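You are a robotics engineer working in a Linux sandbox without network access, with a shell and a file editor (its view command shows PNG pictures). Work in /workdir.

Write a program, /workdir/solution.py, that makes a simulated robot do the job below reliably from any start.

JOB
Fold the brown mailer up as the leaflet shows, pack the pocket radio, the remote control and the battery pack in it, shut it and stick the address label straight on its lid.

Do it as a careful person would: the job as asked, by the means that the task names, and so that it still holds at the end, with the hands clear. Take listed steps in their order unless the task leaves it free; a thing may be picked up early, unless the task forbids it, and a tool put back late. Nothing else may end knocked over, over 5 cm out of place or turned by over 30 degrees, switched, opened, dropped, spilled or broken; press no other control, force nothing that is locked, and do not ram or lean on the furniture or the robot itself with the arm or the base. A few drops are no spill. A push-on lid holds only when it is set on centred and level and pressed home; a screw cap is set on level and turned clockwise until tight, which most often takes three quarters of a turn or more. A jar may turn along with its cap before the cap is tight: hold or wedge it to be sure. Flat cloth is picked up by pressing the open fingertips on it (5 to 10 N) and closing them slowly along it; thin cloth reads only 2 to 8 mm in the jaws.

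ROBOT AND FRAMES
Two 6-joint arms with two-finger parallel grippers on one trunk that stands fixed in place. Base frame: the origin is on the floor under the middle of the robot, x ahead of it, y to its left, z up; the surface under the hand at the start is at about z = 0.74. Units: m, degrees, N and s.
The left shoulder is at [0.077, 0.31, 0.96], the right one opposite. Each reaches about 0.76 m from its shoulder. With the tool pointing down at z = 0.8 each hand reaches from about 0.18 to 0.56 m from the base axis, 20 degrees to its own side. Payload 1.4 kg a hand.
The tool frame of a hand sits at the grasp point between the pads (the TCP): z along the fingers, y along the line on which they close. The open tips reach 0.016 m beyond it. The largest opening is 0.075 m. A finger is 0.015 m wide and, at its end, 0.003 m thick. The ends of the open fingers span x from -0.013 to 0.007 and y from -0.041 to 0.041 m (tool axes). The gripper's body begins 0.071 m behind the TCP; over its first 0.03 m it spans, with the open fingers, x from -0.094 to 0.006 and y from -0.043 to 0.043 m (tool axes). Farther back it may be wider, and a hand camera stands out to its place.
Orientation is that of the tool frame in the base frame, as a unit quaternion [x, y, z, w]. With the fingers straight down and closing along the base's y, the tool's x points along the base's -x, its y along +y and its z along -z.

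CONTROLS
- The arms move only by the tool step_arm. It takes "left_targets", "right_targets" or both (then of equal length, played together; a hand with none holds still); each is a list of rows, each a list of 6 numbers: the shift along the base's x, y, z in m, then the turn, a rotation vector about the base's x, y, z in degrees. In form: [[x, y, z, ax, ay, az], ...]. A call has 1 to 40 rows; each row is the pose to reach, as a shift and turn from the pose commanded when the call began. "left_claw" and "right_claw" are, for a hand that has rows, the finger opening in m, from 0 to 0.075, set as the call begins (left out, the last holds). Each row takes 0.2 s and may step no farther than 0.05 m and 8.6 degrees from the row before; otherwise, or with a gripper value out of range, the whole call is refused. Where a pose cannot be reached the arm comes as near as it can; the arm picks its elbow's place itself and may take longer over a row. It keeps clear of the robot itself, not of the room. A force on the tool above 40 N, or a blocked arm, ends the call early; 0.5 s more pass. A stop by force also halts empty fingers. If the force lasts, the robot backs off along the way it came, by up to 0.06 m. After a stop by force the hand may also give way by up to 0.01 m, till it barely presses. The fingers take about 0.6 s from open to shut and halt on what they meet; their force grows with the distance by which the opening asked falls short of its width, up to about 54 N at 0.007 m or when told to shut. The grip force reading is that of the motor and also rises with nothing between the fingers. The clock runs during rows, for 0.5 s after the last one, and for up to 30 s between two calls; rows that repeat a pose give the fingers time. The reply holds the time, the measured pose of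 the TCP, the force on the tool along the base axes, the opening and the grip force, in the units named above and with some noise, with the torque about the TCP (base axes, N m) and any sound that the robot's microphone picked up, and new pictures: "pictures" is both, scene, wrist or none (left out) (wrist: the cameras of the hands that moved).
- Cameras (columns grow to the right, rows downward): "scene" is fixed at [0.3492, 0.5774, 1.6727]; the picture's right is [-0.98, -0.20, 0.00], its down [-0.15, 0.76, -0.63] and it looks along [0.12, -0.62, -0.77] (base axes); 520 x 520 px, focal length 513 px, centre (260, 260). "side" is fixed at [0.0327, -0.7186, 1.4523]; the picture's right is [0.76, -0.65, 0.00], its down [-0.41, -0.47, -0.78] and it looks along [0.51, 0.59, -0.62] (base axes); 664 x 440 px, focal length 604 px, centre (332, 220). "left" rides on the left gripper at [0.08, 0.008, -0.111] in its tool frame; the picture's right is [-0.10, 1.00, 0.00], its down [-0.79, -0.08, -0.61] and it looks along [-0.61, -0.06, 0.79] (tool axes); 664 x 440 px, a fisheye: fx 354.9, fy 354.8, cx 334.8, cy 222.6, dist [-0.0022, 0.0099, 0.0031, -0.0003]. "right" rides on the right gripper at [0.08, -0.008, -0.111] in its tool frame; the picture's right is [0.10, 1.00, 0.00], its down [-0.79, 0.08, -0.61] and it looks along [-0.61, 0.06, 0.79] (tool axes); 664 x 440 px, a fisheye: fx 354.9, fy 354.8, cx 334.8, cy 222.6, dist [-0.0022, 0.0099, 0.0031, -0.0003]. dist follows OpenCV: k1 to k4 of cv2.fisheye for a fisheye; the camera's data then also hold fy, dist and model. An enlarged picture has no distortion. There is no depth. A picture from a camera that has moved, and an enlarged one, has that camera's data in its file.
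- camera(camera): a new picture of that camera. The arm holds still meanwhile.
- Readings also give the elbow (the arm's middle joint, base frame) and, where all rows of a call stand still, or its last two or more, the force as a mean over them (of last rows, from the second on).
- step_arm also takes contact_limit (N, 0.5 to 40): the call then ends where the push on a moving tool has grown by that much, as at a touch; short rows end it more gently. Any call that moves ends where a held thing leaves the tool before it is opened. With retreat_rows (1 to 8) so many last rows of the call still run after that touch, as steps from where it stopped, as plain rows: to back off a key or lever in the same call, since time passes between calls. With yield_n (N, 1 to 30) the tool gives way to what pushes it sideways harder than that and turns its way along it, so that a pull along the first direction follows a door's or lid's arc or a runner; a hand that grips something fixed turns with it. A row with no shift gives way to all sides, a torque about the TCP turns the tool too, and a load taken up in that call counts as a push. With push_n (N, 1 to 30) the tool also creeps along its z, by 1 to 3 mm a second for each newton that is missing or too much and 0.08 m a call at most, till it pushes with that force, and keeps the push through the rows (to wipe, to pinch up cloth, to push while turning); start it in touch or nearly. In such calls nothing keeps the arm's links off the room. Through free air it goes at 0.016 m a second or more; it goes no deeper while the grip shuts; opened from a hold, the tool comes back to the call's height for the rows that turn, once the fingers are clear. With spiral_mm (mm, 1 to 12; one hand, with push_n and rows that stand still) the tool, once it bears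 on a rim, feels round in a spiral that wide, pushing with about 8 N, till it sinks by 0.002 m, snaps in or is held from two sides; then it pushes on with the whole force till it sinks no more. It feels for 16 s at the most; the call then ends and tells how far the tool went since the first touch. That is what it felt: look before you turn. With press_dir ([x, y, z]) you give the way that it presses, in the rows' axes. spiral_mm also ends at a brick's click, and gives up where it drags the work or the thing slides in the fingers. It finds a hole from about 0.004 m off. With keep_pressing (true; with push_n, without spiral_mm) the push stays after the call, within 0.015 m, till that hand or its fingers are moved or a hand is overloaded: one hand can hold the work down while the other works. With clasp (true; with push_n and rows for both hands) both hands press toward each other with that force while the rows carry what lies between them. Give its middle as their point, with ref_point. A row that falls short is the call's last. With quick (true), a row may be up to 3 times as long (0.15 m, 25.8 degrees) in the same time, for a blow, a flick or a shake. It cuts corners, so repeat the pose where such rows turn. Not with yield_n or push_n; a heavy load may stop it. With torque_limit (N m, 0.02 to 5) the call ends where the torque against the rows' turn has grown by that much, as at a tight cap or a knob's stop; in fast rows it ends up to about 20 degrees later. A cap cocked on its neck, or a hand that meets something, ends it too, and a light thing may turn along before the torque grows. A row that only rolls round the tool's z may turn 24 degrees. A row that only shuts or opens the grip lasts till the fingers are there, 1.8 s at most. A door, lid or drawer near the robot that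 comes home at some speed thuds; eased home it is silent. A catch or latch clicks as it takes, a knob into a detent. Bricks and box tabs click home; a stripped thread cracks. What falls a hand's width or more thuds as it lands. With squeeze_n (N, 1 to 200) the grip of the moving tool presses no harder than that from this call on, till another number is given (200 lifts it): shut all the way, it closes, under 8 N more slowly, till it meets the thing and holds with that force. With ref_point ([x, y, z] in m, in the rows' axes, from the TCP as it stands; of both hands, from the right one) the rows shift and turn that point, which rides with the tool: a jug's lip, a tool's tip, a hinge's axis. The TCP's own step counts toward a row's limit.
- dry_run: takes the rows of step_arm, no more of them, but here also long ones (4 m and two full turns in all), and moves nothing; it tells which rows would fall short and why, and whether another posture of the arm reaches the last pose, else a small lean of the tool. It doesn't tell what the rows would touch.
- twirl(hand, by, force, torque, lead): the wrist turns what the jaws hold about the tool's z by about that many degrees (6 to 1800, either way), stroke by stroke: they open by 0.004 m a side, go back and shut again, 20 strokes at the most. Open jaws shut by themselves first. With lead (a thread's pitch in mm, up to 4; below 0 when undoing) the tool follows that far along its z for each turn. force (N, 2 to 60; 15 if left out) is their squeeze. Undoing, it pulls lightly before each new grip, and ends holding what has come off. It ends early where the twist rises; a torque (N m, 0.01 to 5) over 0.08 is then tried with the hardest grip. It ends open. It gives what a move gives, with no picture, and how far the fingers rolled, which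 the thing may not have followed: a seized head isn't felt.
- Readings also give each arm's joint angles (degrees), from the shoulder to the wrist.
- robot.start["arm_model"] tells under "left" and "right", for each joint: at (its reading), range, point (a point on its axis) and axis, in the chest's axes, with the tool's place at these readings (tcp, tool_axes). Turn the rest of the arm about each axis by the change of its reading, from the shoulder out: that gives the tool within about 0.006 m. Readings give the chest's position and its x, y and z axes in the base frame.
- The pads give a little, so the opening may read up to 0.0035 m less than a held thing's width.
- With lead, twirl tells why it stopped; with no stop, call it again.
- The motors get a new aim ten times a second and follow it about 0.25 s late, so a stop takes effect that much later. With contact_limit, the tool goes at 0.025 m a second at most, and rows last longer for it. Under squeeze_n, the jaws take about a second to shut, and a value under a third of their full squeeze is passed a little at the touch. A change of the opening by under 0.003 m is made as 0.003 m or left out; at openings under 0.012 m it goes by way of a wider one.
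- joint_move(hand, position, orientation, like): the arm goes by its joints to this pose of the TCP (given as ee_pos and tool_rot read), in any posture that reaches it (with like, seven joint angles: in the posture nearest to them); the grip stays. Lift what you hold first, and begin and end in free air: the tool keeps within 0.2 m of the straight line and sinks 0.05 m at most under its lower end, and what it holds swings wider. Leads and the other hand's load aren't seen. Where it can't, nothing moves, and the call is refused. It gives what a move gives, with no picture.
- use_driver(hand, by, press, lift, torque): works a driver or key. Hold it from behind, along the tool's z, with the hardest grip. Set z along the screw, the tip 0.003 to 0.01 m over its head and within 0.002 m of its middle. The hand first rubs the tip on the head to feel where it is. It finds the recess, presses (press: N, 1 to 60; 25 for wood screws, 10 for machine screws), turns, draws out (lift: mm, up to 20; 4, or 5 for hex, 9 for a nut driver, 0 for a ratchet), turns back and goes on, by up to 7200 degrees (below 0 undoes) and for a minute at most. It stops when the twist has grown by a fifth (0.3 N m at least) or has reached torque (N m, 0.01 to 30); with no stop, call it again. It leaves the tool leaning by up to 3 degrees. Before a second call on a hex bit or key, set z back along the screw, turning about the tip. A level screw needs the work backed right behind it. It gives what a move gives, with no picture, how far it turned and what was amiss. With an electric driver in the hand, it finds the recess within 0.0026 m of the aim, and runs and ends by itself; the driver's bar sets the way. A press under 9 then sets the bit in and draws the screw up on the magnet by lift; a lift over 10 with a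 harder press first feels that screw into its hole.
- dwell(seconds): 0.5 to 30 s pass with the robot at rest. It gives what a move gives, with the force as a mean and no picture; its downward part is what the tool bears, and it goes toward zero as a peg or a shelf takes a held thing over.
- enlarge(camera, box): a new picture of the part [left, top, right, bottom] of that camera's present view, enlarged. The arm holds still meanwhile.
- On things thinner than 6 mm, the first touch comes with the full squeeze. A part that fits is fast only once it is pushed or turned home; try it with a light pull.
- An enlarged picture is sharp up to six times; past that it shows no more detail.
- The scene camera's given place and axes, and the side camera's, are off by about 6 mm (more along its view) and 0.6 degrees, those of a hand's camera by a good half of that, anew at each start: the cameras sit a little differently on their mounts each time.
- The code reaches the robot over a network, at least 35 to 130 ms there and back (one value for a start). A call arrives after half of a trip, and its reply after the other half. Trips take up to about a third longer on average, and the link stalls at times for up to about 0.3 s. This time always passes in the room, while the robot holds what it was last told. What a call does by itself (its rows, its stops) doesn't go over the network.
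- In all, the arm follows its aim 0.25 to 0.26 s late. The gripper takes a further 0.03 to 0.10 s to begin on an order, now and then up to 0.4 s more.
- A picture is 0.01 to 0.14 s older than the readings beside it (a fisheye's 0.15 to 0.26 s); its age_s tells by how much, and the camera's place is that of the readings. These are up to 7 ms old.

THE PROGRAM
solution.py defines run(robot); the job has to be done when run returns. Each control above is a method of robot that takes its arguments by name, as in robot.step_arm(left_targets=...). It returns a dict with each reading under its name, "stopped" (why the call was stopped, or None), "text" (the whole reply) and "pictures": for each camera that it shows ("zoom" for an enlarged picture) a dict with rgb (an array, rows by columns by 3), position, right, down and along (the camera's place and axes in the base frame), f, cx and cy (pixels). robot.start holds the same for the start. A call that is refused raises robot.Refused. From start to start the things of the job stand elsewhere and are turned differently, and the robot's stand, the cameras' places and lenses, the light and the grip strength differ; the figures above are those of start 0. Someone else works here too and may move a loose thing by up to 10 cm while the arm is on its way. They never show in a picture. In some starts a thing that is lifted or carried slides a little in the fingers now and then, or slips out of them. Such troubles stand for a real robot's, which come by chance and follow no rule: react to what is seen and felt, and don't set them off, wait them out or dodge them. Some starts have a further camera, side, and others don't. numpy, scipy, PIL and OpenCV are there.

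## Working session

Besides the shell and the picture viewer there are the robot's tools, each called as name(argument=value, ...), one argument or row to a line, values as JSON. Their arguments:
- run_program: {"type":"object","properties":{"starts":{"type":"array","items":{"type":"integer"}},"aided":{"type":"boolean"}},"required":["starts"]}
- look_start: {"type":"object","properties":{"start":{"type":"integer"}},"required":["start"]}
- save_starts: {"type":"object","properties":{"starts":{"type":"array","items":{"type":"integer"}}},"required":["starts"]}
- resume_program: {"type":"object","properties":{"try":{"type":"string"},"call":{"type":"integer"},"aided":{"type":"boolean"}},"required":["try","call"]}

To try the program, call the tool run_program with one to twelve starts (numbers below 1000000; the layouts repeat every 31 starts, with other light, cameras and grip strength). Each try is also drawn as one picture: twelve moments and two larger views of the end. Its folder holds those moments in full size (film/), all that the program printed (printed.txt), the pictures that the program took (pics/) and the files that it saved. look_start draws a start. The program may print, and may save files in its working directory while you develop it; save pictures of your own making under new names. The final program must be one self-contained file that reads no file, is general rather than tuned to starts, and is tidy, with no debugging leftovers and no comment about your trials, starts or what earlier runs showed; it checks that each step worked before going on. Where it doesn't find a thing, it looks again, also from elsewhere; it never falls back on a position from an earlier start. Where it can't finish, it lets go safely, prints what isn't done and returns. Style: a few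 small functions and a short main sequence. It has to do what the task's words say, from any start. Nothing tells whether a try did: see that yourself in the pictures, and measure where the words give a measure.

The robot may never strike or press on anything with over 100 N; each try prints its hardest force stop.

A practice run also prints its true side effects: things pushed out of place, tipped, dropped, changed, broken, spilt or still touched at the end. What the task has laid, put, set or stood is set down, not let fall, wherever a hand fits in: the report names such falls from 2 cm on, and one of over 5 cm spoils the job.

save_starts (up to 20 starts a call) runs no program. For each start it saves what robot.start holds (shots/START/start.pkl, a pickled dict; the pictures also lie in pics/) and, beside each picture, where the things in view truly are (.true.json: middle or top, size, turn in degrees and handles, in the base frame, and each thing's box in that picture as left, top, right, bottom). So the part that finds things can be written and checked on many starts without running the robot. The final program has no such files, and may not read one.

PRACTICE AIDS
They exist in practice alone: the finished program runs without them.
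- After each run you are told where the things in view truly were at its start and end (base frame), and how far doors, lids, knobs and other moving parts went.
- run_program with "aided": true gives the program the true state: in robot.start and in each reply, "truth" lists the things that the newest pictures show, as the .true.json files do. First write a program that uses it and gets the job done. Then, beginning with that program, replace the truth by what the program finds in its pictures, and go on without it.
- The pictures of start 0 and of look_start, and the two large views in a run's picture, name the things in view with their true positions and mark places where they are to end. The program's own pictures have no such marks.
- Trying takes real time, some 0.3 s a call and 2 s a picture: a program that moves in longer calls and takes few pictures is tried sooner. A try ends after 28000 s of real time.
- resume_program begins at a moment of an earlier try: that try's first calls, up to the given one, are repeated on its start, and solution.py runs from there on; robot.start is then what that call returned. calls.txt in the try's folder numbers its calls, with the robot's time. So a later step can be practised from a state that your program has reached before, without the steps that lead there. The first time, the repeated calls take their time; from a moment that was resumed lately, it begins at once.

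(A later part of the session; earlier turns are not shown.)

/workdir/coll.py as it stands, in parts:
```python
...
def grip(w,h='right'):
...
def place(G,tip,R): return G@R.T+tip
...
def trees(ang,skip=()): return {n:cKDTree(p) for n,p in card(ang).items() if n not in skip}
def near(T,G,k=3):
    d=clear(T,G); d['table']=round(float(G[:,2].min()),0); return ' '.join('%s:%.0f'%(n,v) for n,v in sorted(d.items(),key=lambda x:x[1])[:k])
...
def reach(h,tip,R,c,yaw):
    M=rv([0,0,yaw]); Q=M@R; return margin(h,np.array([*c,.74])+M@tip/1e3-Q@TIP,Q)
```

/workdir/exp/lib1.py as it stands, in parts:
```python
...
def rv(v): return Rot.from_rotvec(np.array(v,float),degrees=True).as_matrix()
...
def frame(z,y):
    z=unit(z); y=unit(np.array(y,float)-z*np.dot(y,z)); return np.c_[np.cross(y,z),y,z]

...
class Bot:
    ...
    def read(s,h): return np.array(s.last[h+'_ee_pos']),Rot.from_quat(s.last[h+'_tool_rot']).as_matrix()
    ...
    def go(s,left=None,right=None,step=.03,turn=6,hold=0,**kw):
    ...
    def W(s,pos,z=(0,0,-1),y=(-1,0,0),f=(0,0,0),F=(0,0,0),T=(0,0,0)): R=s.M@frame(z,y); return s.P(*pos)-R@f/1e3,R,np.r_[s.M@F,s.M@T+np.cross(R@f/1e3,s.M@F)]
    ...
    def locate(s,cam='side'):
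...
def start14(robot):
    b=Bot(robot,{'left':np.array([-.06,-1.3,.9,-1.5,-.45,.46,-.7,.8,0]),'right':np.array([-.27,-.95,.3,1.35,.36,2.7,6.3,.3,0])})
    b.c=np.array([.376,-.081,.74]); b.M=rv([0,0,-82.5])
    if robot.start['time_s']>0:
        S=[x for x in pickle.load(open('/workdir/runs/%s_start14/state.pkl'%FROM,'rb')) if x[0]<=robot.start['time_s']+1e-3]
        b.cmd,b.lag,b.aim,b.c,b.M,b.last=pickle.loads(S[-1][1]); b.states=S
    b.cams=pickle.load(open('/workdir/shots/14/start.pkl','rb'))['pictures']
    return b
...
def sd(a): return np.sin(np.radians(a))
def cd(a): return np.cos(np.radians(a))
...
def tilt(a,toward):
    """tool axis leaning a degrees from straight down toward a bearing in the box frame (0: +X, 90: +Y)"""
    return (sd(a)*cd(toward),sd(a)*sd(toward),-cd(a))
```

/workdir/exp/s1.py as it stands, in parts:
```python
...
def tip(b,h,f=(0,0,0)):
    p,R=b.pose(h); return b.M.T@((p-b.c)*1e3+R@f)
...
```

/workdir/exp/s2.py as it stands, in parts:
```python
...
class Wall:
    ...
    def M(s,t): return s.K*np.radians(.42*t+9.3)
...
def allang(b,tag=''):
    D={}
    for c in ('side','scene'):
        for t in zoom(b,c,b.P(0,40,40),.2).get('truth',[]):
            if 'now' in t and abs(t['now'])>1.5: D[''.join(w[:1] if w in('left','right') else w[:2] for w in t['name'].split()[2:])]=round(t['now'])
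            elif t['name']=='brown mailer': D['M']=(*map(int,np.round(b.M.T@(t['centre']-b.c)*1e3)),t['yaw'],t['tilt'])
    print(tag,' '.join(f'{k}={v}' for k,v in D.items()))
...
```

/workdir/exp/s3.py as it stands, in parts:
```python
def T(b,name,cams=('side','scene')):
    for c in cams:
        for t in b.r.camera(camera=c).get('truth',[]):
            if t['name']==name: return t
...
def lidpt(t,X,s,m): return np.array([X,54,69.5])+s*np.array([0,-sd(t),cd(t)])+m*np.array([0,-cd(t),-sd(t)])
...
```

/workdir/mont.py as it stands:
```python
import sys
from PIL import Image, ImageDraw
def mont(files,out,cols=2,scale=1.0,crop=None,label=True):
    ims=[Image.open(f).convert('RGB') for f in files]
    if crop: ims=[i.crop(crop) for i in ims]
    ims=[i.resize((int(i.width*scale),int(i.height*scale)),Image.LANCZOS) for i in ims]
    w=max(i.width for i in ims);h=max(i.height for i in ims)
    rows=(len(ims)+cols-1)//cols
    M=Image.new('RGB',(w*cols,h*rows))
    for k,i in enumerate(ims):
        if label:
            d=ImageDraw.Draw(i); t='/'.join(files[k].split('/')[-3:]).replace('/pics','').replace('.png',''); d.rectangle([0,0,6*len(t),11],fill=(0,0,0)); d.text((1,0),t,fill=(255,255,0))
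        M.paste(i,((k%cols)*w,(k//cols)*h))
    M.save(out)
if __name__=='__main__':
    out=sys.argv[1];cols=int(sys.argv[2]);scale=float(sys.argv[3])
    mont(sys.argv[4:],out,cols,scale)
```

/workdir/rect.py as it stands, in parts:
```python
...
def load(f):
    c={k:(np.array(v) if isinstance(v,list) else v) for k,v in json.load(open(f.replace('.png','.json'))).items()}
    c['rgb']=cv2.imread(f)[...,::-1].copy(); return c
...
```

resume_program(
  try="runs/076_start14",
  call=372,
  aided=true,
)

```text
start 14: the program ran to its end; ended at 479 s after 20 calls; force stops 0; side effects: none; picture: runs/078_start14/film.png
truly, at the start (base frame, m): brown mailer middle [0.376, -0.081, 0.741], turned -82.0 degrees; pocket radio middle [0.334, 0.216, 0.748], turned -82.0 degrees; brown mailer inside top [0.38, -0.08, 0.743], turned -82.0 degrees; remote control middle [0.462, 0.275, 0.748], turned -116.0 degrees; battery pack middle [0.545, 0.192, 0.748], turned -96.0 degrees; address label middle [0.449, -0.428, 0.815], turned -71.0 degrees; brown mailer front wall middle [0.289, -0.093, 0.741], turned to 0.0 degrees (shut 90.0, open 0.0); brown mailer right front ear middle [0.306, -0.21, 0.741], turned to -0.0 degrees (shut 90.0, open 0.0); brown mailer right outer wall middle [0.393, -0.212, 0.741], turned to -0.0 degrees (shut 90.0, open 0.0); brown mailer left front ear middle [0.274, 0.025, 0.741], turned to -0.0 degrees (shut 90.0, open 0.0); brown mailer right wall top middle [0.398, -0.249, 0.741], turned to 0.0 degrees (shut 90.0, open 0.0); brown mailer back wall middle [0.463, -0.069, 0.741], turned to -0.0 degrees (shut 90.0, open 0.0); brown mailer left outer wall middle [0.358, 0.05, 0.741], turned to -0.0 degrees (shut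 90.0, open 0.0); brown mailer right back ear middle [0.477, -0.187, 0.741], turned to 0.0 degrees (shut 90.0, open 0.0); brown mailer right inner wall middle [0.403, -0.286, 0.741], turned to 0.0 degrees (shut 90.0, open 0.0); brown mailer left wall top middle [0.353, 0.087, 0.741], turned to 0.0 degrees (shut 90.0, open 0.0)
truly, at the end (base frame, m): brown mailer middle [0.33, 0.076, 0.741], turned -120.0 degrees; pocket radio middle [0.367, 0.091, 0.751], turned -119.0 degrees; brown mailer inside top [0.333, 0.074, 0.743], turned -120.0 degrees; remote control middle [0.316, 0.098, 0.751], turned -119.0 degrees; battery pack middle [0.563, 0.192, 0.748], turned -83.0 degrees; address label middle [0.449, -0.428, 0.815], turned -71.0 degrees; brown mailer right lid wing middle [0.333, -0.055, 0.86], turned to 1.5 degrees (shut 90.0, open 0.0); brown mailer left wall top middle [0.378, 0.159, 0.809], turned to 91.1 degrees (shut 90.0, open 0.0); brown mailer left front ear middle [0.351, 0.174, 0.774], turned to 89.5 degrees (shut 90.0, open 0.0); brown mailer left outer wall middle [0.379, 0.161, 0.776], turned to 89.6 degrees (shut 90.0, open 0.0); brown mailer left inner wall middle [0.376, 0.155, 0.776], turned to 88.3 degrees (shut 90.0, open 0.0); brown mailer right wall top middle [0.282, -0.006, 0.81], turned to 85.4 degrees (shut 90.0, open 0.0); brown mailer left lid wing middle [0.445, 0.139, 0.859], turned to -0.1 degrees (shut 90.0, open 0.0); brown mailer right outer wall middle [0.281, -0.009, 0.776], turned to 89.6 degrees (shut 90.0, open 0.0); brown mailer right inner wall middle [0.284, -0.003, 0.777], turned to 94.0 degrees (shut 90.0, open 0.0); brown mailer front wall middle [0.283, 0.103, 0.775], turned to 89.4 degrees (shut 90.0, open 0.0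)
truly, parts that move: brown mailer front wall turns from 90 (shut) to 0 (open) degrees: 0 at the start, 0 to 89.4 on the way, 89.4 at the end; brown mailer right front ear turns from 90 (shut) to 0 (open) degrees: -0 at the start, -0 to -0 on the way, -0 at the end; brown mailer right outer wall turns from 90 (shut) to 0 (open) degrees: -0 at the start, -0 to 89.6 on the way, 89.6 at the end; brown mailer left front ear turns from 90 (shut) to 0 (open) degrees: -0 at the start, -0 to 89.5 on the way, 89.5 at the end; brown mailer right wall top turns from 90 (shut) to 0 (open) degrees: 0 at the start, 0 to 85.4 on the way, 85.4 at the end; brown mailer back wall turns from 90 (shut) to 0 (open) degrees: -0 at the start, -0 to 90.7 on the way, 90.7 at the end; brown mailer left outer wall turns from 90 (shut) to 0 (open) degrees: -0 at the start, -0 to 89.6 on the way, 89.6 at the end; brown mailer right back ear turns from 90 (shut) to 0 (open) degrees: 0 at the start, 0 to 0 on the way, 0 at the end
behind [-141.   96.  116.] [141.  95. 122.]  M=(8, 3, 1, -91.0, 0) rwato=85 lwato=91 rouwa=90 rinwa=94 louwa=90 linwa=88 li=-22
45 [-116.   55.  138.] [114.  58. 142.]  M=(-5, -14, 1, -99.0, 0) rliwi=2 lwato=91 rwato=85 li=-17 louwa=90 linwa=88 rouwa=90 rinwa=94 lfrea=90
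102 [-80.  52. 146.] [ 80.  56. 150.]  M=(-12, -20, 1, -102.0, 0) li=-17 lwato=91 rwato=85 linwa=88 louwa=90 rinwa=94 rouwa=90 lbaea=90 lfrea=90
8.888888888888886 [-79.  10. 137.] [ 78.  12. 141.]  M=(-19, -41, 1, -112.0, 0) lwato=91 li=-15 linwa=88 louwa=90 rwato=85 rinwa=94 rouwa=90 bawa=91 lfrea=90
50.0 [-79. -23.  93.] [ 80. -20.  99.]  M=(-24, -53, 1, -120.0, 0) rliwi=2 lwato=91 linwa=88 louwa=90 rwato=85 li=-17 rinwa=94 rouwa=90 frwa=89
rest [-182.  -49.  118.] [183. -49. 121.]  M=(-24, -53, 1, -120.0, 0) lwato=91 louwa=90 linwa=88 rwato=85 rouwa=90 rinwa=94 frwa=89 li=-18 lfrea=90
```

```bash
cd /workdir
sed -n 1,32p exp/model.py; cat > /tmp/r.py <<'E'
exec(open('/workdir/coll.py').read())
def pose(sg,t,ph,p=32,s=68,d=42):
    dl=np.array([0,-sd(t),cd(t)]); m=np.array([0,-cd(t),-sd(t)]); w=np.array([sg,0,0])*cd(ph)+m*sd(ph)
    z=-(dl*cd(p)+w*sd(p)); x=w*cd(p)-dl*sd(p); return np.array([sg*87.3,54,69.5])+s*dl+d*w,np.c_[x,np.cross(z,x),z]
for t,ph in ((0,0),(0,50),(0,96),(15,96),(30,96),(40,96),(45,96)):
    A=dict(front=90,back=90,lid=t,wingL=ph,wingR=ph,outerL=90,outerR=90,topL=90,topR=90,innerL=90,innerR=90,fearL=90,fearR=90,bearL=90,bearR=90)
    p,R=pose(1,t,ph); G=np.concatenate(grip(3)); G=place(G,p,R)
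    print(t,ph,p.round(),near(trees(A,('wingR',)),G),'minY',G[:,1].min().round(),'minX',G[:,0].min().round(),[[round(reach(h,*pose(sg,t,ph),(cx,cy),-90)) for h,sg in(('left',-1),('right',1))] for cx,cy in((.36,0),(.40,0),(.44,0),(.4,-.1))])
E
python3 /tmp/r.py
```

```text
def _mirror(P): return [(-x,y) for x,y in P[::-1]]
_ear=[(95,57),(142,57.5),(145,60),(145,104),(120,119),(95,120)]
_right={
 'fear':('front',(95,0),(0,-1),[(x,-y) for x,y in _ear[::-1]]),
 'bear':('back',(95,0),(0,-1),_ear),
 'outer':('base',(98.3,0),(0,-1),[(98.3,-55),(166.3,-55),(166.3,55),(98.3,55)]),
 'top':('outer',(166.3,0),(0,-1),[(166.3,-51.5),(173.1,-51.5),(173.1,51.5),(166.3,51.5)]),
 'inner':('top',(173.1,0),(0,-1),[(173.1,-51.5),(240,-48.5),(240,48.5),(173.1,51.5)]),
 'wing':('lid',(87.3,0),(0,-1),[(87.3,125),(104,128.5),(120,138),(135,151.5),(147,168),(147,199),(87.3,219.5)])}
PANELS={
 'base':(None,(0,0),(1,0),[(-98.3,-54),(98.3,-54),(98.3,54),(-98.3,54)]),
 'front':('base',(0,-54),(-1,0),[(-95,-121.5),(-10,-121.5),(-7,-114.5),(0,-111.5),(7,-114.5),(10,-121.5),(95,-121.5),(95,-54),(-95,-54)]),
 'back':('base',(0,54),(1,0),[(-95,54),(95,54),(95,122.2),(-95,122.2)]),
 'lid':('back',(0,122.2),(1,0),[(-87.3,122.2),(87.3,122.2),(87.3,227.4),(-87.3,227.4)]),
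 'flap':('lid',(0,227.4),(1,0),[(-83,227.4),(83,227.4),(83,271),(80.5,280),(74,286.5),(65,289),(-65,289),(-74,286.5),(-80.5,280),(-83,271)])}
for _n,(_p,(_x,_y),(_a,_b),_P) in _right.items():
    PANELS[_n+'R']=(_p if _p in PANELS else _p+'R',(_x,_y),(_a,_b),_P)
    PANELS[_n+'L']=(_p if _p in PANELS else _p+'L',(-_x,_y),(_a,-_b),_mirror(_P))
def panel_frames(ang):
    F={}
    for n,(par,pt,ax,_) in PANELS.items():
        R=rv(np.array([*ax,0])*ang.get(n,0)); c=np.array([*pt,0])/1000
        P,t=F[par] if par else (np.eye(3),np.zeros(3))
        F[n]=(P@R,t+P@(c-R@c))
    return F
def flat_outline(step=5):
    pts=[];nrm=[]
    polys=[np.array(v[3],np.float32) for v in PANELS.values()]
    for P in polys:
        for a,b in zip(P,np.roll(P,-1,0)):
            L=np.linalg.norm(b-a); t=(b-a)/L; n=np.array([t[1],-t[0]]); k=max(1,int(L/step))
            for i in range(k):
0 0 [129.  54. 138.] flap:14 lid:27 table:135 minY 6.0 minX 85.0 [[40, 40], [35, 35], [29, 29], [39, 27]]
0 50 [114.  22. 138.] flap:13 lid:27 table:135 minY -103.0 minX 51.0 [[52, 52], [61, 61], [63, 63], [63, 55]]
0 96 [ 83.  12. 138.] flap:4 lid:27 table:135 minY -148.0 minX 29.0 [[57, 57], [57, 57], [55, 55], [45, 54]]
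15 96 [ 83.  -4. 124.] flap:4 lid:27 topR:51 minY -179.0 minX 29.0 [[43, 43], [49, 49], [55, 55], [49, 33]]
30 96 [ 83. -16. 108.] flap:4 lid:27 topR:34 minY -199.0 minX 29.0 [[28, 28], [32, 32], [38, 38], [36, 15]]
40 96 [ 83. -22.  95.] flap:4 topR:21 innerR:21 minY -222.0 minX 29.0 [[21, 21], [25, 25], [30, 30], [27, 6]]
45 96 [ 83. -24.  88.] flap:4 topR:14 innerR:14 minY -230.0 minX 29.0 [[19, 19], [21, 21], [20, 20], [23, -6]]
```

```bash
cd /workdir && cat >> exp/s3.py <<'E'
def wings(b,t0,t1=42,top=96,p=34,s=68,d=42,cx=.415):
    def P(sg,t,ph,out=0,k=0):
        dl=np.array([0,-sd(t),cd(t)]); m=np.array([0,-cd(t),-sd(t)]); w=np.array([sg,0,0])*cd(ph)+m*sd(ph)
        z=-(dl*cd(p)+w*sd(p)); x=w*cd(p)-dl*sd(p)
        return b.W(np.array([sg*87.3,54,69.5])+s*dl+d*w-z*out,z=z,y=np.cross(z,x),F=(0,0,-1.5*k),T=k*(-sg*dl*.2*np.radians(.47*ph)+np.array([.18*np.radians(.47*t),0,0])))
    both=lambda f,**k:b.go(left=f(-1),right=f(1),**k)
    show=lambda tag:(print(tag,np.round(tip(b,'left')),np.round(tip(b,'right')),b.last['left_opening'],b.last['right_opening'],end=' '),allang(b))
    both(lambda sg:[P(sg,t0,0,70)],left_claw=.04,right_claw=.04); both(lambda sg:[P(sg,t0,0)],step=.015)
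    both(lambda sg:[P(sg,t0,0)],left_claw=0,right_claw=0,squeeze_n=200,hold=3); show('pinch')
    b.c[0]=cx
    both(lambda sg:[P(sg,t0,a,k=1) for a in np.linspace(0,top,9)],hold=1); show('fold')
    for A in np.array_split(np.linspace(t0,t1,10),2):
        both(lambda sg:[P(sg,t,top,k=1) for t in A],step=.008,hold=2); show(A[-1])
    both(lambda sg:[P(sg,t1,92)],left_claw=.02,right_claw=.02,hold=2); both(lambda sg:[P(sg,t1,92,30)],step=.012); show('rest')
    b.go(left=[b.W((-190,-80,150),z=tilt(45,50),y=(-1,0,0))],right=[b.W((190,-80,150),z=tilt(45,130),y=(-1,0,0))]); show('off')
E
cat > exp/e34.py <<'E'
FROM='074'
def run(robot):
    b=start14(robot); b.go(right=[b.W((250,0,220),z=tilt(20,170),y=(-1,0,0))]); wings(b,4); b.locate()
E
./mk e34 330
```

```text
dry ok 24 calls
```

resume_program(
  try="runs/074_start14",
  call=330,
  aided=true,
)

```text
start 14: the program ran to its end; ended at 403 s after 24 calls; force stops 0; side effects: none; picture: runs/079_start14/film.png
truly, at the start (base frame, m): brown mailer middle [0.376, -0.081, 0.741], turned -82.0 degrees; pocket radio middle [0.334, 0.216, 0.748], turned -82.0 degrees; brown mailer inside top [0.38, -0.08, 0.743], turned -82.0 degrees; remote control middle [0.462, 0.275, 0.748], turned -116.0 degrees; battery pack middle [0.545, 0.192, 0.748], turned -96.0 degrees; address label middle [0.449, -0.428, 0.815], turned -71.0 degrees; brown mailer front wall middle [0.289, -0.093, 0.741], turned to 0.0 degrees (shut 90.0, open 0.0); brown mailer right front ear middle [0.306, -0.21, 0.741], turned to -0.0 degrees (shut 90.0, open 0.0); brown mailer right outer wall middle [0.393, -0.212, 0.741], turned to -0.0 degrees (shut 90.0, open 0.0); brown mailer left front ear middle [0.274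, 0.025, 0.741], turned to -0.0 degrees (shut 90.0, open 0.0); brown mailer right wall top middle [0.398, -0.249, 0.741], turned to 0.0 degrees (shut 90.0, open 0.0); brown mailer back wall middle [0.463, -0.069, 0.741], turned to -0.0 degrees (shut 90.0, open 0.0); brown mailer left outer wall middle [0.358, 0.05, 0.741], turned to -0.0 degrees (shut 90.0, open 0.0); brown mailer right back ear middle [0.477, -0.187, 0.741], turned to 0.0 degrees (shut 90.0, open 0.0); brown mailer right inner wall middle [0.403, -0.286, 0.741], turned to 0.0 degrees (shut 90.0, open 0.0); brown mailer left wall top middle [0.353, 0.087, 0.741], turned to 0.0 degrees (shut 90.0, open 0.0)
truly, at the end (base frame, m): brown mailer middle [0.416, 0.048, 0.741], turned -93.0 degrees; pocket radio middle [0.336, 0.222, 0.748], turned -84.0 degrees; brown mailer inside top [0.42, 0.048, 0.743], turned -93.0 degrees; remote control middle [0.462, 0.275, 0.748], turned -116.0 degrees; battery pack middle [0.545, 0.192, 0.748], turned -96.0 degrees; address label middle [0.449, -0.428, 0.815], turned -71.0 degrees; brown mailer left lid wing middle [0.438, 0.149, 0.853], turned to 54.8 degrees (shut 90.0, open 0.0); brown mailer right lid wing middle [0.425, -0.044, 0.852], turned to 79.0 degrees (shut 90.0, open 0.0); brown mailer right wall top middle [0.412, -0.047, 0.81], turned to 85.5 degrees (shut 90.0, open 0.0); brown mailer left wall top middle [0.42, 0.143, 0.809], turned to 92.4 degrees (shut 90.0, open 0.0); brown mailer right front ear middle [0.381, -0.045, 0.774], turned to 89.5 degrees (shut 90.0, open 0.0); brown mailer right outer wall middle [0.412, -0.05, 0.776], turned to 89.6 degrees (shut 90.0, open 0.0); brown mailer left outer wall middle [0.421, 0.147, 0.776], turned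 to 89.6 degrees (shut 90.0, open 0.0); brown mailer right inner wall middle [0.412, -0.043, 0.777], turned to 93.9 degrees (shut 90.0, open 0.0); brown mailer left inner wall middle [0.42, 0.139, 0.776], turned to 87.0 degrees (shut 90.0, open 0.0); brown mailer left back ear middle [0.45, 0.142, 0.774], turned to 89.5 degrees (shut 90.0, open 0.0)
truly, parts that move: brown mailer front wall turns from 90 (shut) to 0 (open) degrees: 0 at the start, 0 to 89.4 on the way, 89.4 at the end; brown mailer right front ear turns from 90 (shut) to 0 (open) degrees: -0 at the start, -0 to 89.5 on the way, 89.5 at the end; brown mailer right outer wall turns from 90 (shut) to 0 (open) degrees: -0 at the start, -0 to 89.6 on the way, 89.6 at the end; brown mailer left front ear turns from 90 (shut) to 0 (open) degrees: -0 at the start, -0 to 89.5 on the way, 89.5 at the end; brown mailer right wall top turns from 90 (shut) to 0 (open) degrees: 0 at the start, 0 to 85.5 on the way, 85.5 at the end; brown mailer back wall turns from 90 (shut) to 0 (open) degrees: -0 at the start, -0 to 89.2 on the way, 89.2 at the end; brown mailer left outer wall turns from 90 (shut) to 0 (open) degrees: -0 at the start, -0 to 89.6 on the way, 89.6 at the end; brown mailer right back ear turns from 90 (shut) to 0 (open) degrees: 0 at the start, 0 to 89.5 on the way, 89.5 at the end
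pinch [-128.   49.  136.] [130.  49. 136.] 0.002 0.002  M=(0, 0, 1, -92.0, 0) rwato=85 lwato=92 rbaea=90 rouwa=90 rinwa=94 louwa=90 li=6 lbaea=90 linwa=87
fold [-83.  10. 133.] [ 83.   6. 133.] 0.002 0.002  M=(-2, -5, 5, -93.0, 3) rliwi=94 lliwi=98 rwato=85 lwato=92 li=9 rinwa=94 rouwa=90 linwa=87 louwa=90
20.88888888888889 [-84.  -9. 117.] [ 83. -12. 118.] 0.002 0.002  M=(-2, -1, 1, -93.0, 0) rliwi=94 lliwi=98 rwato=85 lwato=92 rinwa=94 rouwa=90 lfrea=90 linwa=87 louwa=90 li=21
42.0 [-83. -23.  91.] [ 83. -23.  91.] 0.002 0.002  M=(-1, 1, 2, -92.0, 0) rliwi=95 lliwi=97 rwato=86 lwato=92 lfrea=90 rinwa=94 rouwa=90 linwa=87 louwa=90 li=42 frwa=89
rest [-86. -52. 100.] [ 85. -52.  99.] 0.0199 0.0199  M=(0, 1, 1, -93.0, 0) rwato=86 lwato=92 lfrea=90 rliwi=79 lliwi=55 rinwa=94 rouwa=90 louwa=90 frwa=89 li=16 linwa=87
off [-190.  -81.  146.] [191. -81. 150.] 0.0199 0.0199  M=(0, 1, 1, -93.0, 0) lliwi=55 rliwi=79 rwato=86 lwato=92 lfrea=90 rouwa=90 louwa=90 rinwa=94 frwa=89 linwa=87 lbaea=90
```

```bash
cd /workdir
sed -n 331,354p runs/079_start14/calls.txt | tr '\n' ';'
cat >> exp/s3.py <<'E'
def back_off(b,h,out,w=.02):
    p,Q,F=b.aim[h]; b.go(**{h:[(p,Q,F*0)],h+'_claw':w},hold=2); b.go(**{h:[(p-Q[:,2]*out/1e3,Q,F*0)]},step=.015)
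def flap(b,h,t0=42,X=10,d=47):
    o='left' if h=='right' else 'right'; sg=1 if h=='right' else -1; W=b.W
    def H(sg,pitch,roll=0): R=rv([roll,0,0])@frame((0,0,-1),(0,-sg,0))@rv([0,pitch,0]); return dict(z=R[:,2],y=R[:,1])
    def P(t,ph,off=0,k=0):
        a=t+ph; u=np.array([0,-sd(a),cd(a)]); n=np.array([0,cd(a),sd(a)]); N=.35*np.radians(.47*ph+2)/(d/1e3)
        Ml=.36*np.radians(.45*t); Tt=(N*(d+105*cd(ph))/1e3-Ml)/(.105*max(.3,sd(ph))); Tt=np.clip(Tt,-N,N)
        return W(lidpt(t,sg*X,105,0)+u*d+n*(3.5+off),F=k*(-n*N-u*Tt),**H(sg,-35,8))
    show=lambda tag:(print(tag,np.round(tip(b,h)),np.round(tip(b,o)),end=' '),allang(b))
    back_off(b,h,45); b.go(**{h:[W((sg*150,-90,190),z=tilt(45,90+sg*45),y=(-1,0,0)),W((sg*90,-50,230),**H(sg,-35,8)),P(t0,0,25)],h+'_claw':0}); b.go(**{h:[P(t0,0,-2,1)]},step=.008); show('on')
    back_off(b,o,45); b.go(**{o:[W((-sg*170,-80,150),z=tilt(45,90-sg*45),y=(-1,0,0)),W((-sg*150,70,110),**H(-sg,-35)),W((sg*(X+5),78,90),**H(-sg,-25))],o+'_claw':0})
    b.go(**{o:[W((sg*(X+5),78,54),**H(-sg,-25)),W((sg*(X+5),60,54),**H(-sg,-25))]},step=.01); show('stop')
    p,Q,F=b.aim[o]
    for seg in (((52,12),(62,25),(63,40)),((60,55),(55,70),(50,85)),((48,100),(47,114)),((56,114),(68,112))):
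        way=[P(t,ph,0,1) for t,ph in seg]
        b.go(**{h:way,o:[(p,Q,np.r_[-b.M[:,1]*(way[-1][2][:3]@b.M[:,1]),0,0,0])]},step=.005,hold=1); show(seg[-1])
    b.go(**{h:[P(68,112,25)],o:[(p,Q,F*0)]},step=.008); show('rest')
E
cat > exp/e35.py <<'E'
FROM='079'
def run(robot):
    b=start14(robot); flap(b,'right')
E
./mk e35 343
```

```text
331 381.8 s step_arm;332 385.7 s step_arm;333 387.2 s step_arm;334 388.8 s step_arm;335 388.9 s enlarge;336 388.9 s enlarge;337 393.3 s step_arm;338 393.4 s enlarge;339 393.4 s enlarge;340 395.4 s step_arm;341 395.5 s enlarge;342 395.5 s enlarge;343 397.5 s step_arm;344 397.6 s enlarge;345 397.6 s enlarge;346 398.8 s step_arm;347 400.0 s step_arm;348 400.0 s enlarge;349 400.1 s enlarge;350 402.2 s step_arm;351 402.3 s enlarge;352 402.4 s enlarge;353 402.4 s enlarge;354 402.5 s enlarge;dry ok 27 calls
```

resume_program(
  try="runs/079_start14",
  call=343,
  aided=true,
)

```text
start 14: the program ran to its end; ended at 429 s after 27 calls; force stops 0; side effects: none; picture: runs/080_start14/film.png
truly, at the start (base frame, m): brown mailer middle [0.376, -0.081, 0.741], turned -82.0 degrees; pocket radio middle [0.334, 0.216, 0.748], turned -82.0 degrees; brown mailer inside top [0.38, -0.08, 0.743], turned -82.0 degrees; remote control middle [0.462, 0.275, 0.748], turned -116.0 degrees; battery pack middle [0.545, 0.192, 0.748], turned -96.0 degrees; address label middle [0.449, -0.428, 0.815], turned -71.0 degrees; brown mailer front wall middle [0.289, -0.093, 0.741], turned to 0.0 degrees (shut 90.0, open 0.0); brown mailer right front ear middle [0.306, -0.21, 0.741], turned to -0.0 degrees (shut 90.0, open 0.0); brown mailer right outer wall middle [0.393, -0.212, 0.741], turned to -0.0 degrees (shut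 90.0, open 0.0); brown mailer left front ear middle [0.274, 0.025, 0.741], turned to -0.0 degrees (shut 90.0, open 0.0); brown mailer right wall top middle [0.398, -0.249, 0.741], turned to 0.0 degrees (shut 90.0, open 0.0); brown mailer back wall middle [0.463, -0.069, 0.741], turned to -0.0 degrees (shut 90.0, open 0.0); brown mailer left outer wall middle [0.358, 0.05, 0.741], turned to -0.0 degrees (shut 90.0, open 0.0); brown mailer right back ear middle [0.477, -0.187, 0.741], turned to 0.0 degrees (shut 90.0, open 0.0); brown mailer right inner wall middle [0.403, -0.286, 0.741], turned to 0.0 degrees (shut 90.0, open 0.0); brown mailer left wall top middle [0.353, 0.087, 0.741], turned to 0.0 degrees (shut 90.0, open 0.0)
truly, at the end (base frame, m): brown mailer middle [0.377, 0.048, 0.741], turned -87.0 degrees; pocket radio middle [0.336, 0.222, 0.748], turned -84.0 degrees; brown mailer inside top [0.381, 0.048, 0.743], turned -87.0 degrees; remote control middle [0.462, 0.275, 0.748], turned -116.0 degrees; battery pack middle [0.545, 0.192, 0.748], turned -96.0 degrees; address label middle [0.449, -0.428, 0.815], turned -71.0 degrees; brown mailer front wall middle [0.323, 0.045, 0.775], turned to 89.4 degrees (shut 90.0, open 0.0); brown mailer back wall middle [0.431, 0.051, 0.776], turned to 90.8 degrees (shut 90.0, open 0.0); brown mailer lid middle [0.414, 0.05, 0.859], turned to 17.1 degrees (shut 90.0, open 0.0); brown mailer right wall top middle [0.383, -0.047, 0.81], turned to 85.5 degrees (shut 90.0, open 0.0); brown mailer right inner wall middle [0.382, -0.043, 0.777], turned to 93.9 degrees (shut 90.0, open 0.0); brown mailer right outer wall middle [0.383, -0.051, 0.776], turned to 89.6 degrees (shut 90.0, open 0.0); brown mailer right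 lid wing middle [0.401, -0.053, 0.853], turned to 52.8 degrees (shut 90.0, open 0.0); brown mailer left wall top middle [0.372, 0.143, 0.809], turned to 92.3 degrees (shut 90.0, open 0.0); brown mailer left inner wall middle [0.372, 0.139, 0.776], turned to 87.0 degrees (shut 90.0, open 0.0); brown mailer left front ear middle [0.342, 0.141, 0.774], turned to 89.5 degrees (shut 90.0, open 0.0)
truly, parts that move: brown mailer front wall turns from 90 (shut) to 0 (open) degrees: 0 at the start, 0 to 89.4 on the way, 89.4 at the end; brown mailer right front ear turns from 90 (shut) to 0 (open) degrees: -0 at the start, -0 to -0 on the way, -0 at the end; brown mailer right outer wall turns from 90 (shut) to 0 (open) degrees: -0 at the start, -0 to 89.6 on the way, 89.6 at the end; brown mailer left front ear turns from 90 (shut) to 0 (open) degrees: -0 at the start, -0 to 89.5 on the way, 89.5 at the end; brown mailer right wall top turns from 90 (shut) to 0 (open) degrees: 0 at the start, 0 to 85.5 on the way, 85.5 at the end; brown mailer back wall turns from 90 (shut) to 0 (open) degrees: -0 at the start, -0 to 91.1 on the way, 90.8 at the end; brown mailer left outer wall turns from 90 (shut) to 0 (open) degrees: -0 at the start, -0 to 89.6 on the way, 89.6 at the end; brown mailer right back ear turns from 90 (shut) to 0 (open) degrees: 0 at the start, 0 to 0 on the way, 0 at the end
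  ! right hand out of reach, approached as far as the arm can row 2 (row 2: the arm would meet the robot's body; short by 0.012 m and 5.0 degrees)
STOP None
on [ 16. -53. 178.] [-87. -23.  92.]  M=(-2, 9, 5, -88.0, 2) lliwi=93 tufl=-2 lwato=92 linwa=87 louwa=90 li=41 frwa=89 rliwi=88 bawa=91 rwato=86
stop [ 16. -52. 178.] [16. 60. 52.]  M=(-1, -8, 1, -86.0, 0) bawa=91 li=21 rliwi=81 rwato=86 rinwa=94 rouwa=90 frwa=89 lliwi=81 lwato=92 lbaea=90
(63, 40) [ 20. -76. 104.] [15. 45. 48.]  M=(1, -21, 1, -84.0, 0) bawa=91 li=20 frwa=89 rliwi=81 rwato=86 rinwa=94 rouwa=90 lliwi=81 lwato=92 lbaea=90 linwa=87
(50, 85) [ 24. -43. 102.] [17. 37. 47.]  M=(3, -27, 1, -83.0, 0) bawa=91 li=19 rliwi=80 frwa=89 rwato=86 tufl=-3 rinwa=94 rouwa=90 lliwi=80 lwato=92 lbaea=90
  ! right hand out of reach, approached as far as the arm can row 6 (row 6: the arm would meet the other arm; short by 0.005 m and 0.0 degrees)
STOP None
(47, 114) [ 23. -29.  96.] [17. 36. 48.]  M=(3, -30, 2, -83.0, 0) bawa=91 li=17 rliwi=79 rwato=86 frwa=89 rinwa=94 tufl=-9 rouwa=90 lwato=92 lliwi=56
(68, 112) [ 15. -15.  68.] [17. 37. 50.]  M=(1, -37, 4, -87.0, 2) bawa=91 li=14 rwato=86 frwa=89 rinwa=94 rouwa=90 rliwi=53 lwato=92 tufl=-4 louwa=90 linwa=87
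rest [ 14. -59.  58.] [16. 51. 54.]  M=(1, -38, 1, -87.0, 0) frwa=89 bawa=91 li=17 rwato=86 rinwa=94 rouwa=90 rliwi=53 lwato=92 louwa=90 lliwi=56 linwa=87
```

```bash
cd /workdir && python3 - <<'E'
s=open('/workdir/exp/s3.py').read()
s=s.replace("b.go(**{h:[(p-Q[:,2]*out/1e3,Q,F*0)]},step=.015)","sg=1 if h=='right' else -1; u=b.M@[0,-sd(out),cd(out)]; b.go(**{h:[(p+u*.028,Q,F*0),(p+u*.03+b.M@[sg*.07,.02,0],Q,F*0)]},step=.015)")
s=s.replace("back_off(b,h,45); b.go(**{h:[W((sg*150,-90,190),z=tilt(45,90+sg*45),y=(-1,0,0)),W((sg*90,-50,230),**H(sg,-35,8))","back_off(b,h,30); b.go(**{h:[W((sg*165,-10,160),z=tilt(45,90+sg*45),y=(-1,0,0)),W((sg*120,-20,215),**H(sg,-35,8))")
s=s.replace("back_off(b,o,45); b.go(**{o:[W((-sg*170,-80,150)","back_off(b,o,30); b.go(**{o:[W((-sg*170,0,140)")
open('/workdir/exp/s3.py','w').write(s)
E
./mk e35 343
```

```text
dry ok 27 calls
```

resume_program(
  try="runs/079_start14",
  call=343,
  aided=true,
)

```text
start 14: the program ran to its end; ended at 433 s after 27 calls; force stops 0; side effects: ml box front is still touched; picture: runs/081_start14/film.png
truly, at the start (base frame, m): brown mailer middle [0.376, -0.081, 0.741], turned -82.0 degrees; pocket radio middle [0.334, 0.216, 0.748], turned -82.0 degrees; brown mailer inside top [0.38, -0.08, 0.743], turned -82.0 degrees; remote control middle [0.462, 0.275, 0.748], turned -116.0 degrees; battery pack middle [0.545, 0.192, 0.748], turned -96.0 degrees; address label middle [0.449, -0.428, 0.815], turned -71.0 degrees; brown mailer front wall middle [0.289, -0.093, 0.741], turned to 0.0 degrees (shut 90.0, open 0.0); brown mailer right front ear middle [0.306, -0.21, 0.741], turned to -0.0 degrees (shut 90.0, open 0.0); brown mailer right outer wall middle [0.393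, -0.212, 0.741], turned to -0.0 degrees (shut 90.0, open 0.0); brown mailer left front ear middle [0.274, 0.025, 0.741], turned to -0.0 degrees (shut 90.0, open 0.0); brown mailer right wall top middle [0.398, -0.249, 0.741], turned to 0.0 degrees (shut 90.0, open 0.0); brown mailer back wall middle [0.463, -0.069, 0.741], turned to -0.0 degrees (shut 90.0, open 0.0); brown mailer left outer wall middle [0.358, 0.05, 0.741], turned to -0.0 degrees (shut 90.0, open 0.0); brown mailer right back ear middle [0.477, -0.187, 0.741], turned to 0.0 degrees (shut 90.0, open 0.0); brown mailer right inner wall middle [0.403, -0.286, 0.741], turned to 0.0 degrees (shut 90.0, open 0.0); brown mailer left wall top middle [0.353, 0.087, 0.741], turned to 0.0 degrees (shut 90.0, open 0.0)
truly, at the end (base frame, m): brown mailer middle [0.364, 0.075, 0.795], turned -130.0 degrees; pocket radio middle [0.328, 0.262, 0.748], turned -59.0 degrees; brown mailer inside top [0.365, 0.074, 0.791], turned -130.0 degrees; remote control middle [0.462, 0.275, 0.748], turned -116.0 degrees; battery pack middle [0.545, 0.192, 0.748], turned -96.0 degrees; address label middle [0.449, -0.428, 0.815], turned -71.0 degrees; brown mailer front wall middle [0.39, 0.053, 0.849], turned to 91.1 degrees (shut 90.0, open 0.0); brown mailer lid middle [0.455, -0.001, 0.758], turned to 18.3 degrees (shut 90.0, open 0.0); brown mailer left wall top middle [0.477, 0.104, 0.795], turned to 92.0 degrees (shut 90.0, open 0.0); brown mailer left lid wing middle [0.522, 0.086, 0.768], turned to 25.0 degrees (shut 90.0, open 0.0); brown mailer left inner wall middle [0.449, 0.123, 0.795], turned to 87.4 degrees (shut 90.0, open 0.0); brown mailer tuck flap middle [0.515, -0.051, 0.785], turned to 1.2 degrees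 (shut 90.0, open 0.0); brown mailer left outer wall middle [0.454, 0.129, 0.795], turned to 89.7 degrees (shut 90.0, open 0.0); brown mailer left front ear middle [0.45, 0.127, 0.825], turned to 89.5 degrees (shut 90.0, open 0.0); brown mailer right front ear middle [0.328, -0.019, 0.825], turned to 89.5 degrees (shut 90.0, open 0.0); brown mailer back wall middle [0.391, 0.053, 0.741], turned to 90.2 degrees (shut 90.0, open 0.0)
truly, parts that move: brown mailer front wall turns from 90 (shut) to 0 (open) degrees: 0 at the start, 0 to 91.1 on the way, 91.1 at the end; brown mailer right front ear turns from 90 (shut) to 0 (open) degrees: -0 at the start, -0 to 89.5 on the way, 89.5 at the end; brown mailer right outer wall turns from 90 (shut) to 0 (open) degrees: -0 at the start, -0 to 89.6 on the way, 89.6 at the end; brown mailer left front ear turns from 90 (shut) to 0 (open) degrees: -0 at the start, -0 to 89.7 on the way, 89.5 at the end; brown mailer right wall top turns from 90 (shut) to 0 (open) degrees: 0 at the start, 0 to 85.5 on the way, 85.5 at the end; brown mailer back wall turns from 90 (shut) to 0 (open) degrees: -0 at the start, -0 to 91.1 on the way, 90.2 at the end; brown mailer left outer wall turns from 90 (shut) to 0 (open) degrees: -0 at the start, -0 to 90.1 on the way, 89.7 at the end; brown mailer right back ear turns from 90 (shut) to 0 (open) degrees: 0 at the start, 0 to 0 on the way, 0 at the end
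on [  9. -44. 186.] [-84. -23.  91.]  M=(-1, 2, 2, -92.0, 0) lliwi=96 lwato=92 lfrea=90 linwa=87 louwa=90 li=42 frwa=89 rliwi=88 bawa=91 rwato=86
STOP stopped in row 5 (left hand): the held thing left the tool; the commanded pose is now the measured one
stop [  8. -44. 186.] [15. 73. 52.]  M=(-13, -84, 75, -139.0, 109) lwato=92 lliwi=25 frwa=89 lfrea=90 louwa=90 linwa=87 li=19 rfrea=90 bawa=90
(63, 40) [  1. -66. 123.] [16. 60. 47.]  M=(-21, -81, 65, -141.0, 98) frwa=90 lliwi=25 lwato=92 linwa=87 louwa=90 lfrea=90 rfrea=90 li=19 rinwa=94 rouwa=90
(50, 85) [  8. -37. 116.] [18. 51. 45.]  M=(-12, -66, 55, -134.0, 90) frwa=91 lwato=92 lliwi=25 linwa=87 louwa=90 li=18 lfrea=90 rfrea=90 bawa=90 rinwa=94
(47, 114) [  7. -13. 115.] [19. 48. 45.]  M=(-13, -64, 56, -132.0, 90) frwa=91 lwato=92 lliwi=25 li=18 linwa=87 louwa=90 lfrea=90 bawa=90 rfrea=90
(68, 112) [ -9.   5. 113.] [20. 48. 45.]  M=(-24, -52, 55, -130.0, 90) frwa=91 li=18 lwato=92 lliwi=25 linwa=87 louwa=90 lfrea=90 bawa=90 rfrea=90
rest [-28. -33. 116.] [17. 67. 49.]  M=(-25, -52, 55, -130.0, 90) frwa=91 li=18 lwato=92 lliwi=25 linwa=87 louwa=90 lfrea=90 rfrea=90 bawa=90
```

```bash
cd /workdir && sed -n 344,362p runs/081_start14/calls.txt | tr '\n' ';'; ls runs/081_start14/film runs/081_start14/pics | grep -v json | tr '\n' ' '; python3 mont.py v/a.png 3 0.7 $(ls runs/081_start14/pics/*.png | head -4) runs/081_start14/film/0[2-3]*; python3 - <<'E'
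import pickle,numpy as np
exec(open('/workdir/exp/lib1.py').read())
S=pickle.load(open('/workdir/runs/081_start14/state.pkl','rb'))
for t,s in S:
    if 397<t<420:
        cmd,lag,aim,c,M,last=pickle.loads(s); print(t,np.round(M.T@(aim['left'][0]-c)*1e3),np.round(M.T@(np.array(last['left_ee_pos'])-c)*1e3),last['left_opening'],last['left_ft_force'],last['stopped'])
E
```

```text
344 398.7 s step_arm;345 400.6 s step_arm;346 406.6 s step_arm;347 408.2 s step_arm;348 408.2 s enlarge;349 408.3 s enlarge;350 409.5 s step_arm;351 411.5 s step_arm;352 417.6 s step_arm;353 419.4 s step_arm;354 419.4 s enlarge;355 419.5 s enlarge;356 423.9 s step_arm;357 424.0 s enlarge;358 424.1 s enlarge;359 426.2 s step_arm;360 426.3 s enlarge;361 426.4 s enlarge;362 428.4 s step_arm;runs/081_start14/film: 00_396s.png 01_396s.png 02_396s.png 03_418s.png 04_418s.png 05_418s.png 06_418s.png 07_418s.png 08_418s.png 09_433s.png 10_433s.png 11_433s.png  runs/081_start14/pics: 409_zoom.png 410_zoom.png 416_zoom.png 417_zoom.png 419_zoom.png 420_zoom.png 422_zoom.png 423_zoom.png 425_zoom.png 426_zoom.png 428_zoom.png 429_zoom.png 431_zoom.png 432_zoom.png 397.5 [-83. -23.  92.] [-82. -37.  90.] 0.002 [-0.2, -0.6, 3.8] None
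398.7 [-83. -23.  92.] [-82. -36.  90.] 0.002 [-0.1, -0.1, 2.6] None
400.6 [-83. -23.  92.] [-82. -37.  90.] 0.002 [0.3, 0.8, 2.9] None
406.6 [-83. -23.  92.] [-82. -37.  90.] 0.002 [1.5, -0.6, 2.5] None
408.2 [-83. -23.  92.] [-82. -37.  90.] 0.002 [-0.2, 0.6, 3.3] None
409.5 [-83. -23.  92.] [-83. -38.  88.] 0.0199 [-0.4, 0.8, -0.1] None
411.5 [-153.  -18.  118.] [-149.  -31.  119.] 0.0199 [-1.0, -1.1, 0.4] None
417.6 [15. 78. 90.] [  5.  71. 107.] 0.0022 [-2.6, 1.2, 0.1] None
419.4 [15. 60. 54.] [ 7. 73. 67.] 0.0 [2.8, -1.8, 0.1] stopped in row 5 (left hand): the held thing left the tool; the commanded pose is now the measured one
```

View /workdir/v/a.png

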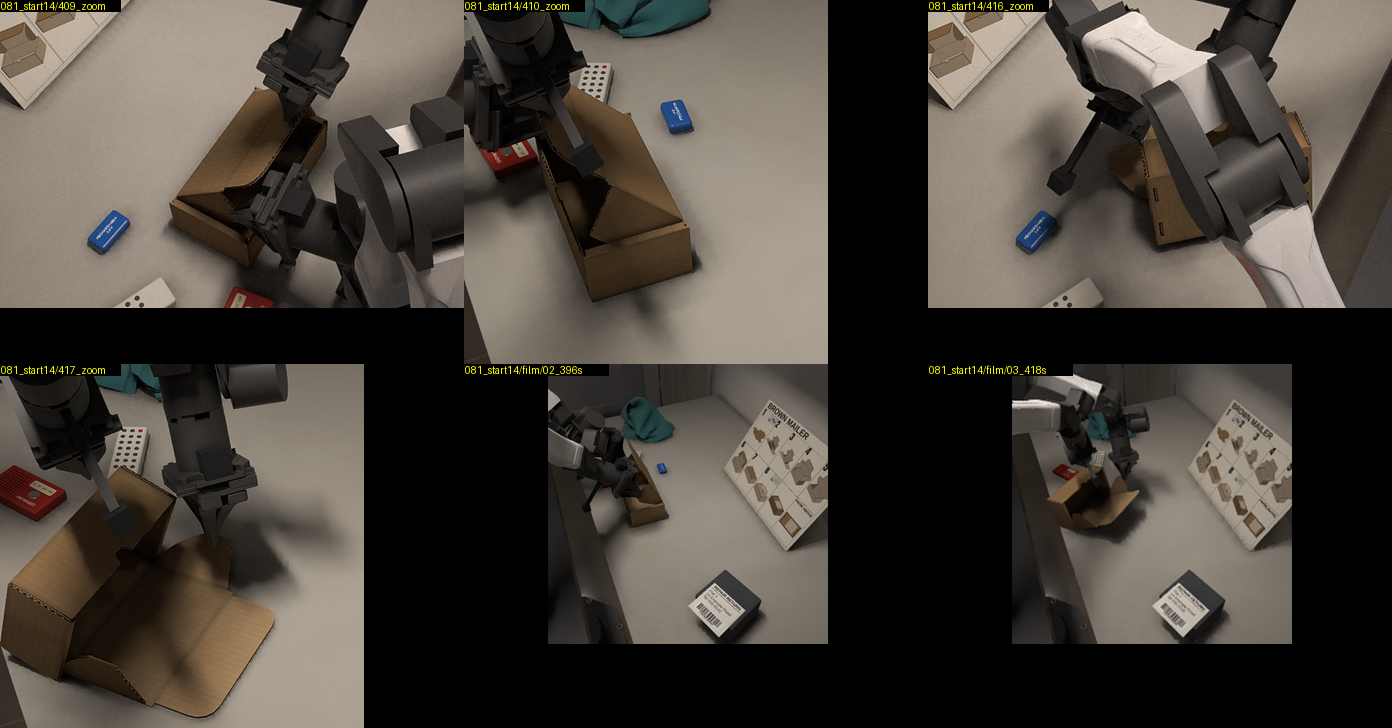

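```bash
cd /workdir
python3 - <<'E'
s=open('/workdir/exp/s3.py').read()
s+='''
def pack(b,xy,yaw,width,goal,pitch,zrel=0,roll=0,proll=20):
    h='left'; y=np.array([cd(yaw),sd(yaw),0]); R0=frame((0,0,-1),y); R=rv(R0[:,0]*-roll)@R0@rv([0,pitch,0]); Z=np.zeros(6); p=np.array([*xy,.74]); up=np.array([0,0,1e-3]); low=2+6*abs(sd(pitch))+(width/2+10)*sd(roll)
    b.go(left=[(p+up*130,R,Z),(p+up*30,R,Z)],left_claw=min(75,width+20)/1e3); b.go(left=[(p+up*low,R,Z)],step=.008)
    r=b.go(left=[(p+up*low,R,Z)],left_claw=0,squeeze_n=30,hold=4); print('grip',r['left_opening'],np.round((b.pose(h)[0]-p)*1e3,1),R[:,2].round(2))
    Q=rv([proll,0,0])@frame((0,0,-1),(0,1,0))@rv([0,pitch,0]); P=lambda z:b.W((*goal,z),z=Q[:,2],y=Q[:,1]); z=zrel+5+6*abs(sd(pitch))+(width/2+4)*sd(proll)
    q,C,_=P(125); r=b.go(left=[(p+up*115,R,Z),(q+b.M@[-.08,-.025,0],C,Z),P(125),P(z+12)]); r=b.go(left=[P(z)],step=.005); print('place',r['left_opening'],np.round(tip(b,h),1),np.round(r['left_ft_force']))
    b.go(left=[P(z)],left_claw=(width+8)/1e3,hold=2); b.go(left=[P(125),(q+b.M@[-.08,-.025,0],C,Z)],step=.02); allang(b)
def wings(b,t0,t1=52,t2=29,top=96,p=31,s=71,d=44,cx=.425):
    def P(sg,t,ph,out=0,k=0,up=0,X=0):
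        dl=np.array([0,-sd(t),cd(t)]); m=np.array([0,-cd(t),-sd(t)]); w=np.array([sg,0,0])*cd(ph)+m*sd(ph)
        z=-(dl*cd(p)+w*sd(p)); x=w*cd(p)-dl*sd(p)
        return b.W(np.array([sg*(87.3+X),54,69.5])+(s+up)*dl+d*w-z*out,z=z,y=np.cross(z,x),F=(0,0,-1.5*k),T=k*(-sg*dl*.2*np.radians(.47*ph)+np.array([.18*np.radians(.47*t),0,0])))
    both=lambda f,**k:b.go(left=f(-1),right=f(1),**k)
    show=lambda tag:(print(tag,np.round(tip(b,'left')),np.round(tip(b,'right')),b.last['left_opening'],b.last['right_opening'],end=' '),allang(b))
    both(lambda sg:[P(sg,t0,0,70)],left_claw=.04,right_claw=.04); both(lambda sg:[P(sg,t0,0)],step=.015)
    both(lambda sg:[P(sg,t0,0)],left_claw=0,right_claw=0,squeeze_n=200,hold=3); show('pinch')
    b.c[0]=cx
    both(lambda sg:[P(sg,t0,a,k=1) for a in np.linspace(0,top,9)],hold=1); show('fold')
    both(lambda sg:[P(sg,t,top,k=1) for t in np.linspace(t0,t1,10)],step=.008,hold=12); show(t1)
    both(lambda sg:[P(sg,t,90) for t in np.linspace(t1,t2,5)],step=.008)
    both(lambda sg:[P(sg,t2,88)],left_claw=.024,right_claw=.024,hold=2); both(lambda sg:[P(sg,t2,88,40),P(sg,t2,88,40,X=70)],step=.015); show('rest')
'''
open('/workdir/exp/s3.py','w').write(s)
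E
cat > exp/e36.py <<'E'
FROM='074'
def run(robot):
    b=start14(robot); W=b.W
    b.go(right=[W((250,0,220),z=tilt(20,170),y=(-1,0,0))])
    pack(b,(.336,.222),-84+90,54,(-27,12),-20)
    pack(b,(.545,.192),-96+90,30,(46,12),-25,roll=14) 
    pack(b,(.462,.275),-116+90,38,(-3,12),-20,16)
    b.go(left=[W((-200,-30,200),z=tilt(20,10),y=(-1,0,0))]); b.locate(); wings(b,4); b.locate()
E
./mk e36 330
```

```text
  File "/workdir/solution.py", line 43, in go
    if not (np.all(q>LIM[:,0]+1) and np.all(q<LIM[:,1]-1)): raise RuntimeError(f'reach {h} {np.round(s.M.T@(w[0]-s.c)*1e3)} {q}')
                                                            ^^^^^^^^^^^^^^^^^^^^^^^^^^^^^^^^^^^^^^^^^^^^^^^^^^^^^^^^^^^^^^^^^^^^^
RuntimeError: reach left [-83. -29.  79.] [  45.7912   45.6829  157.8796 -102.1984  136.7765   11.8284]
```

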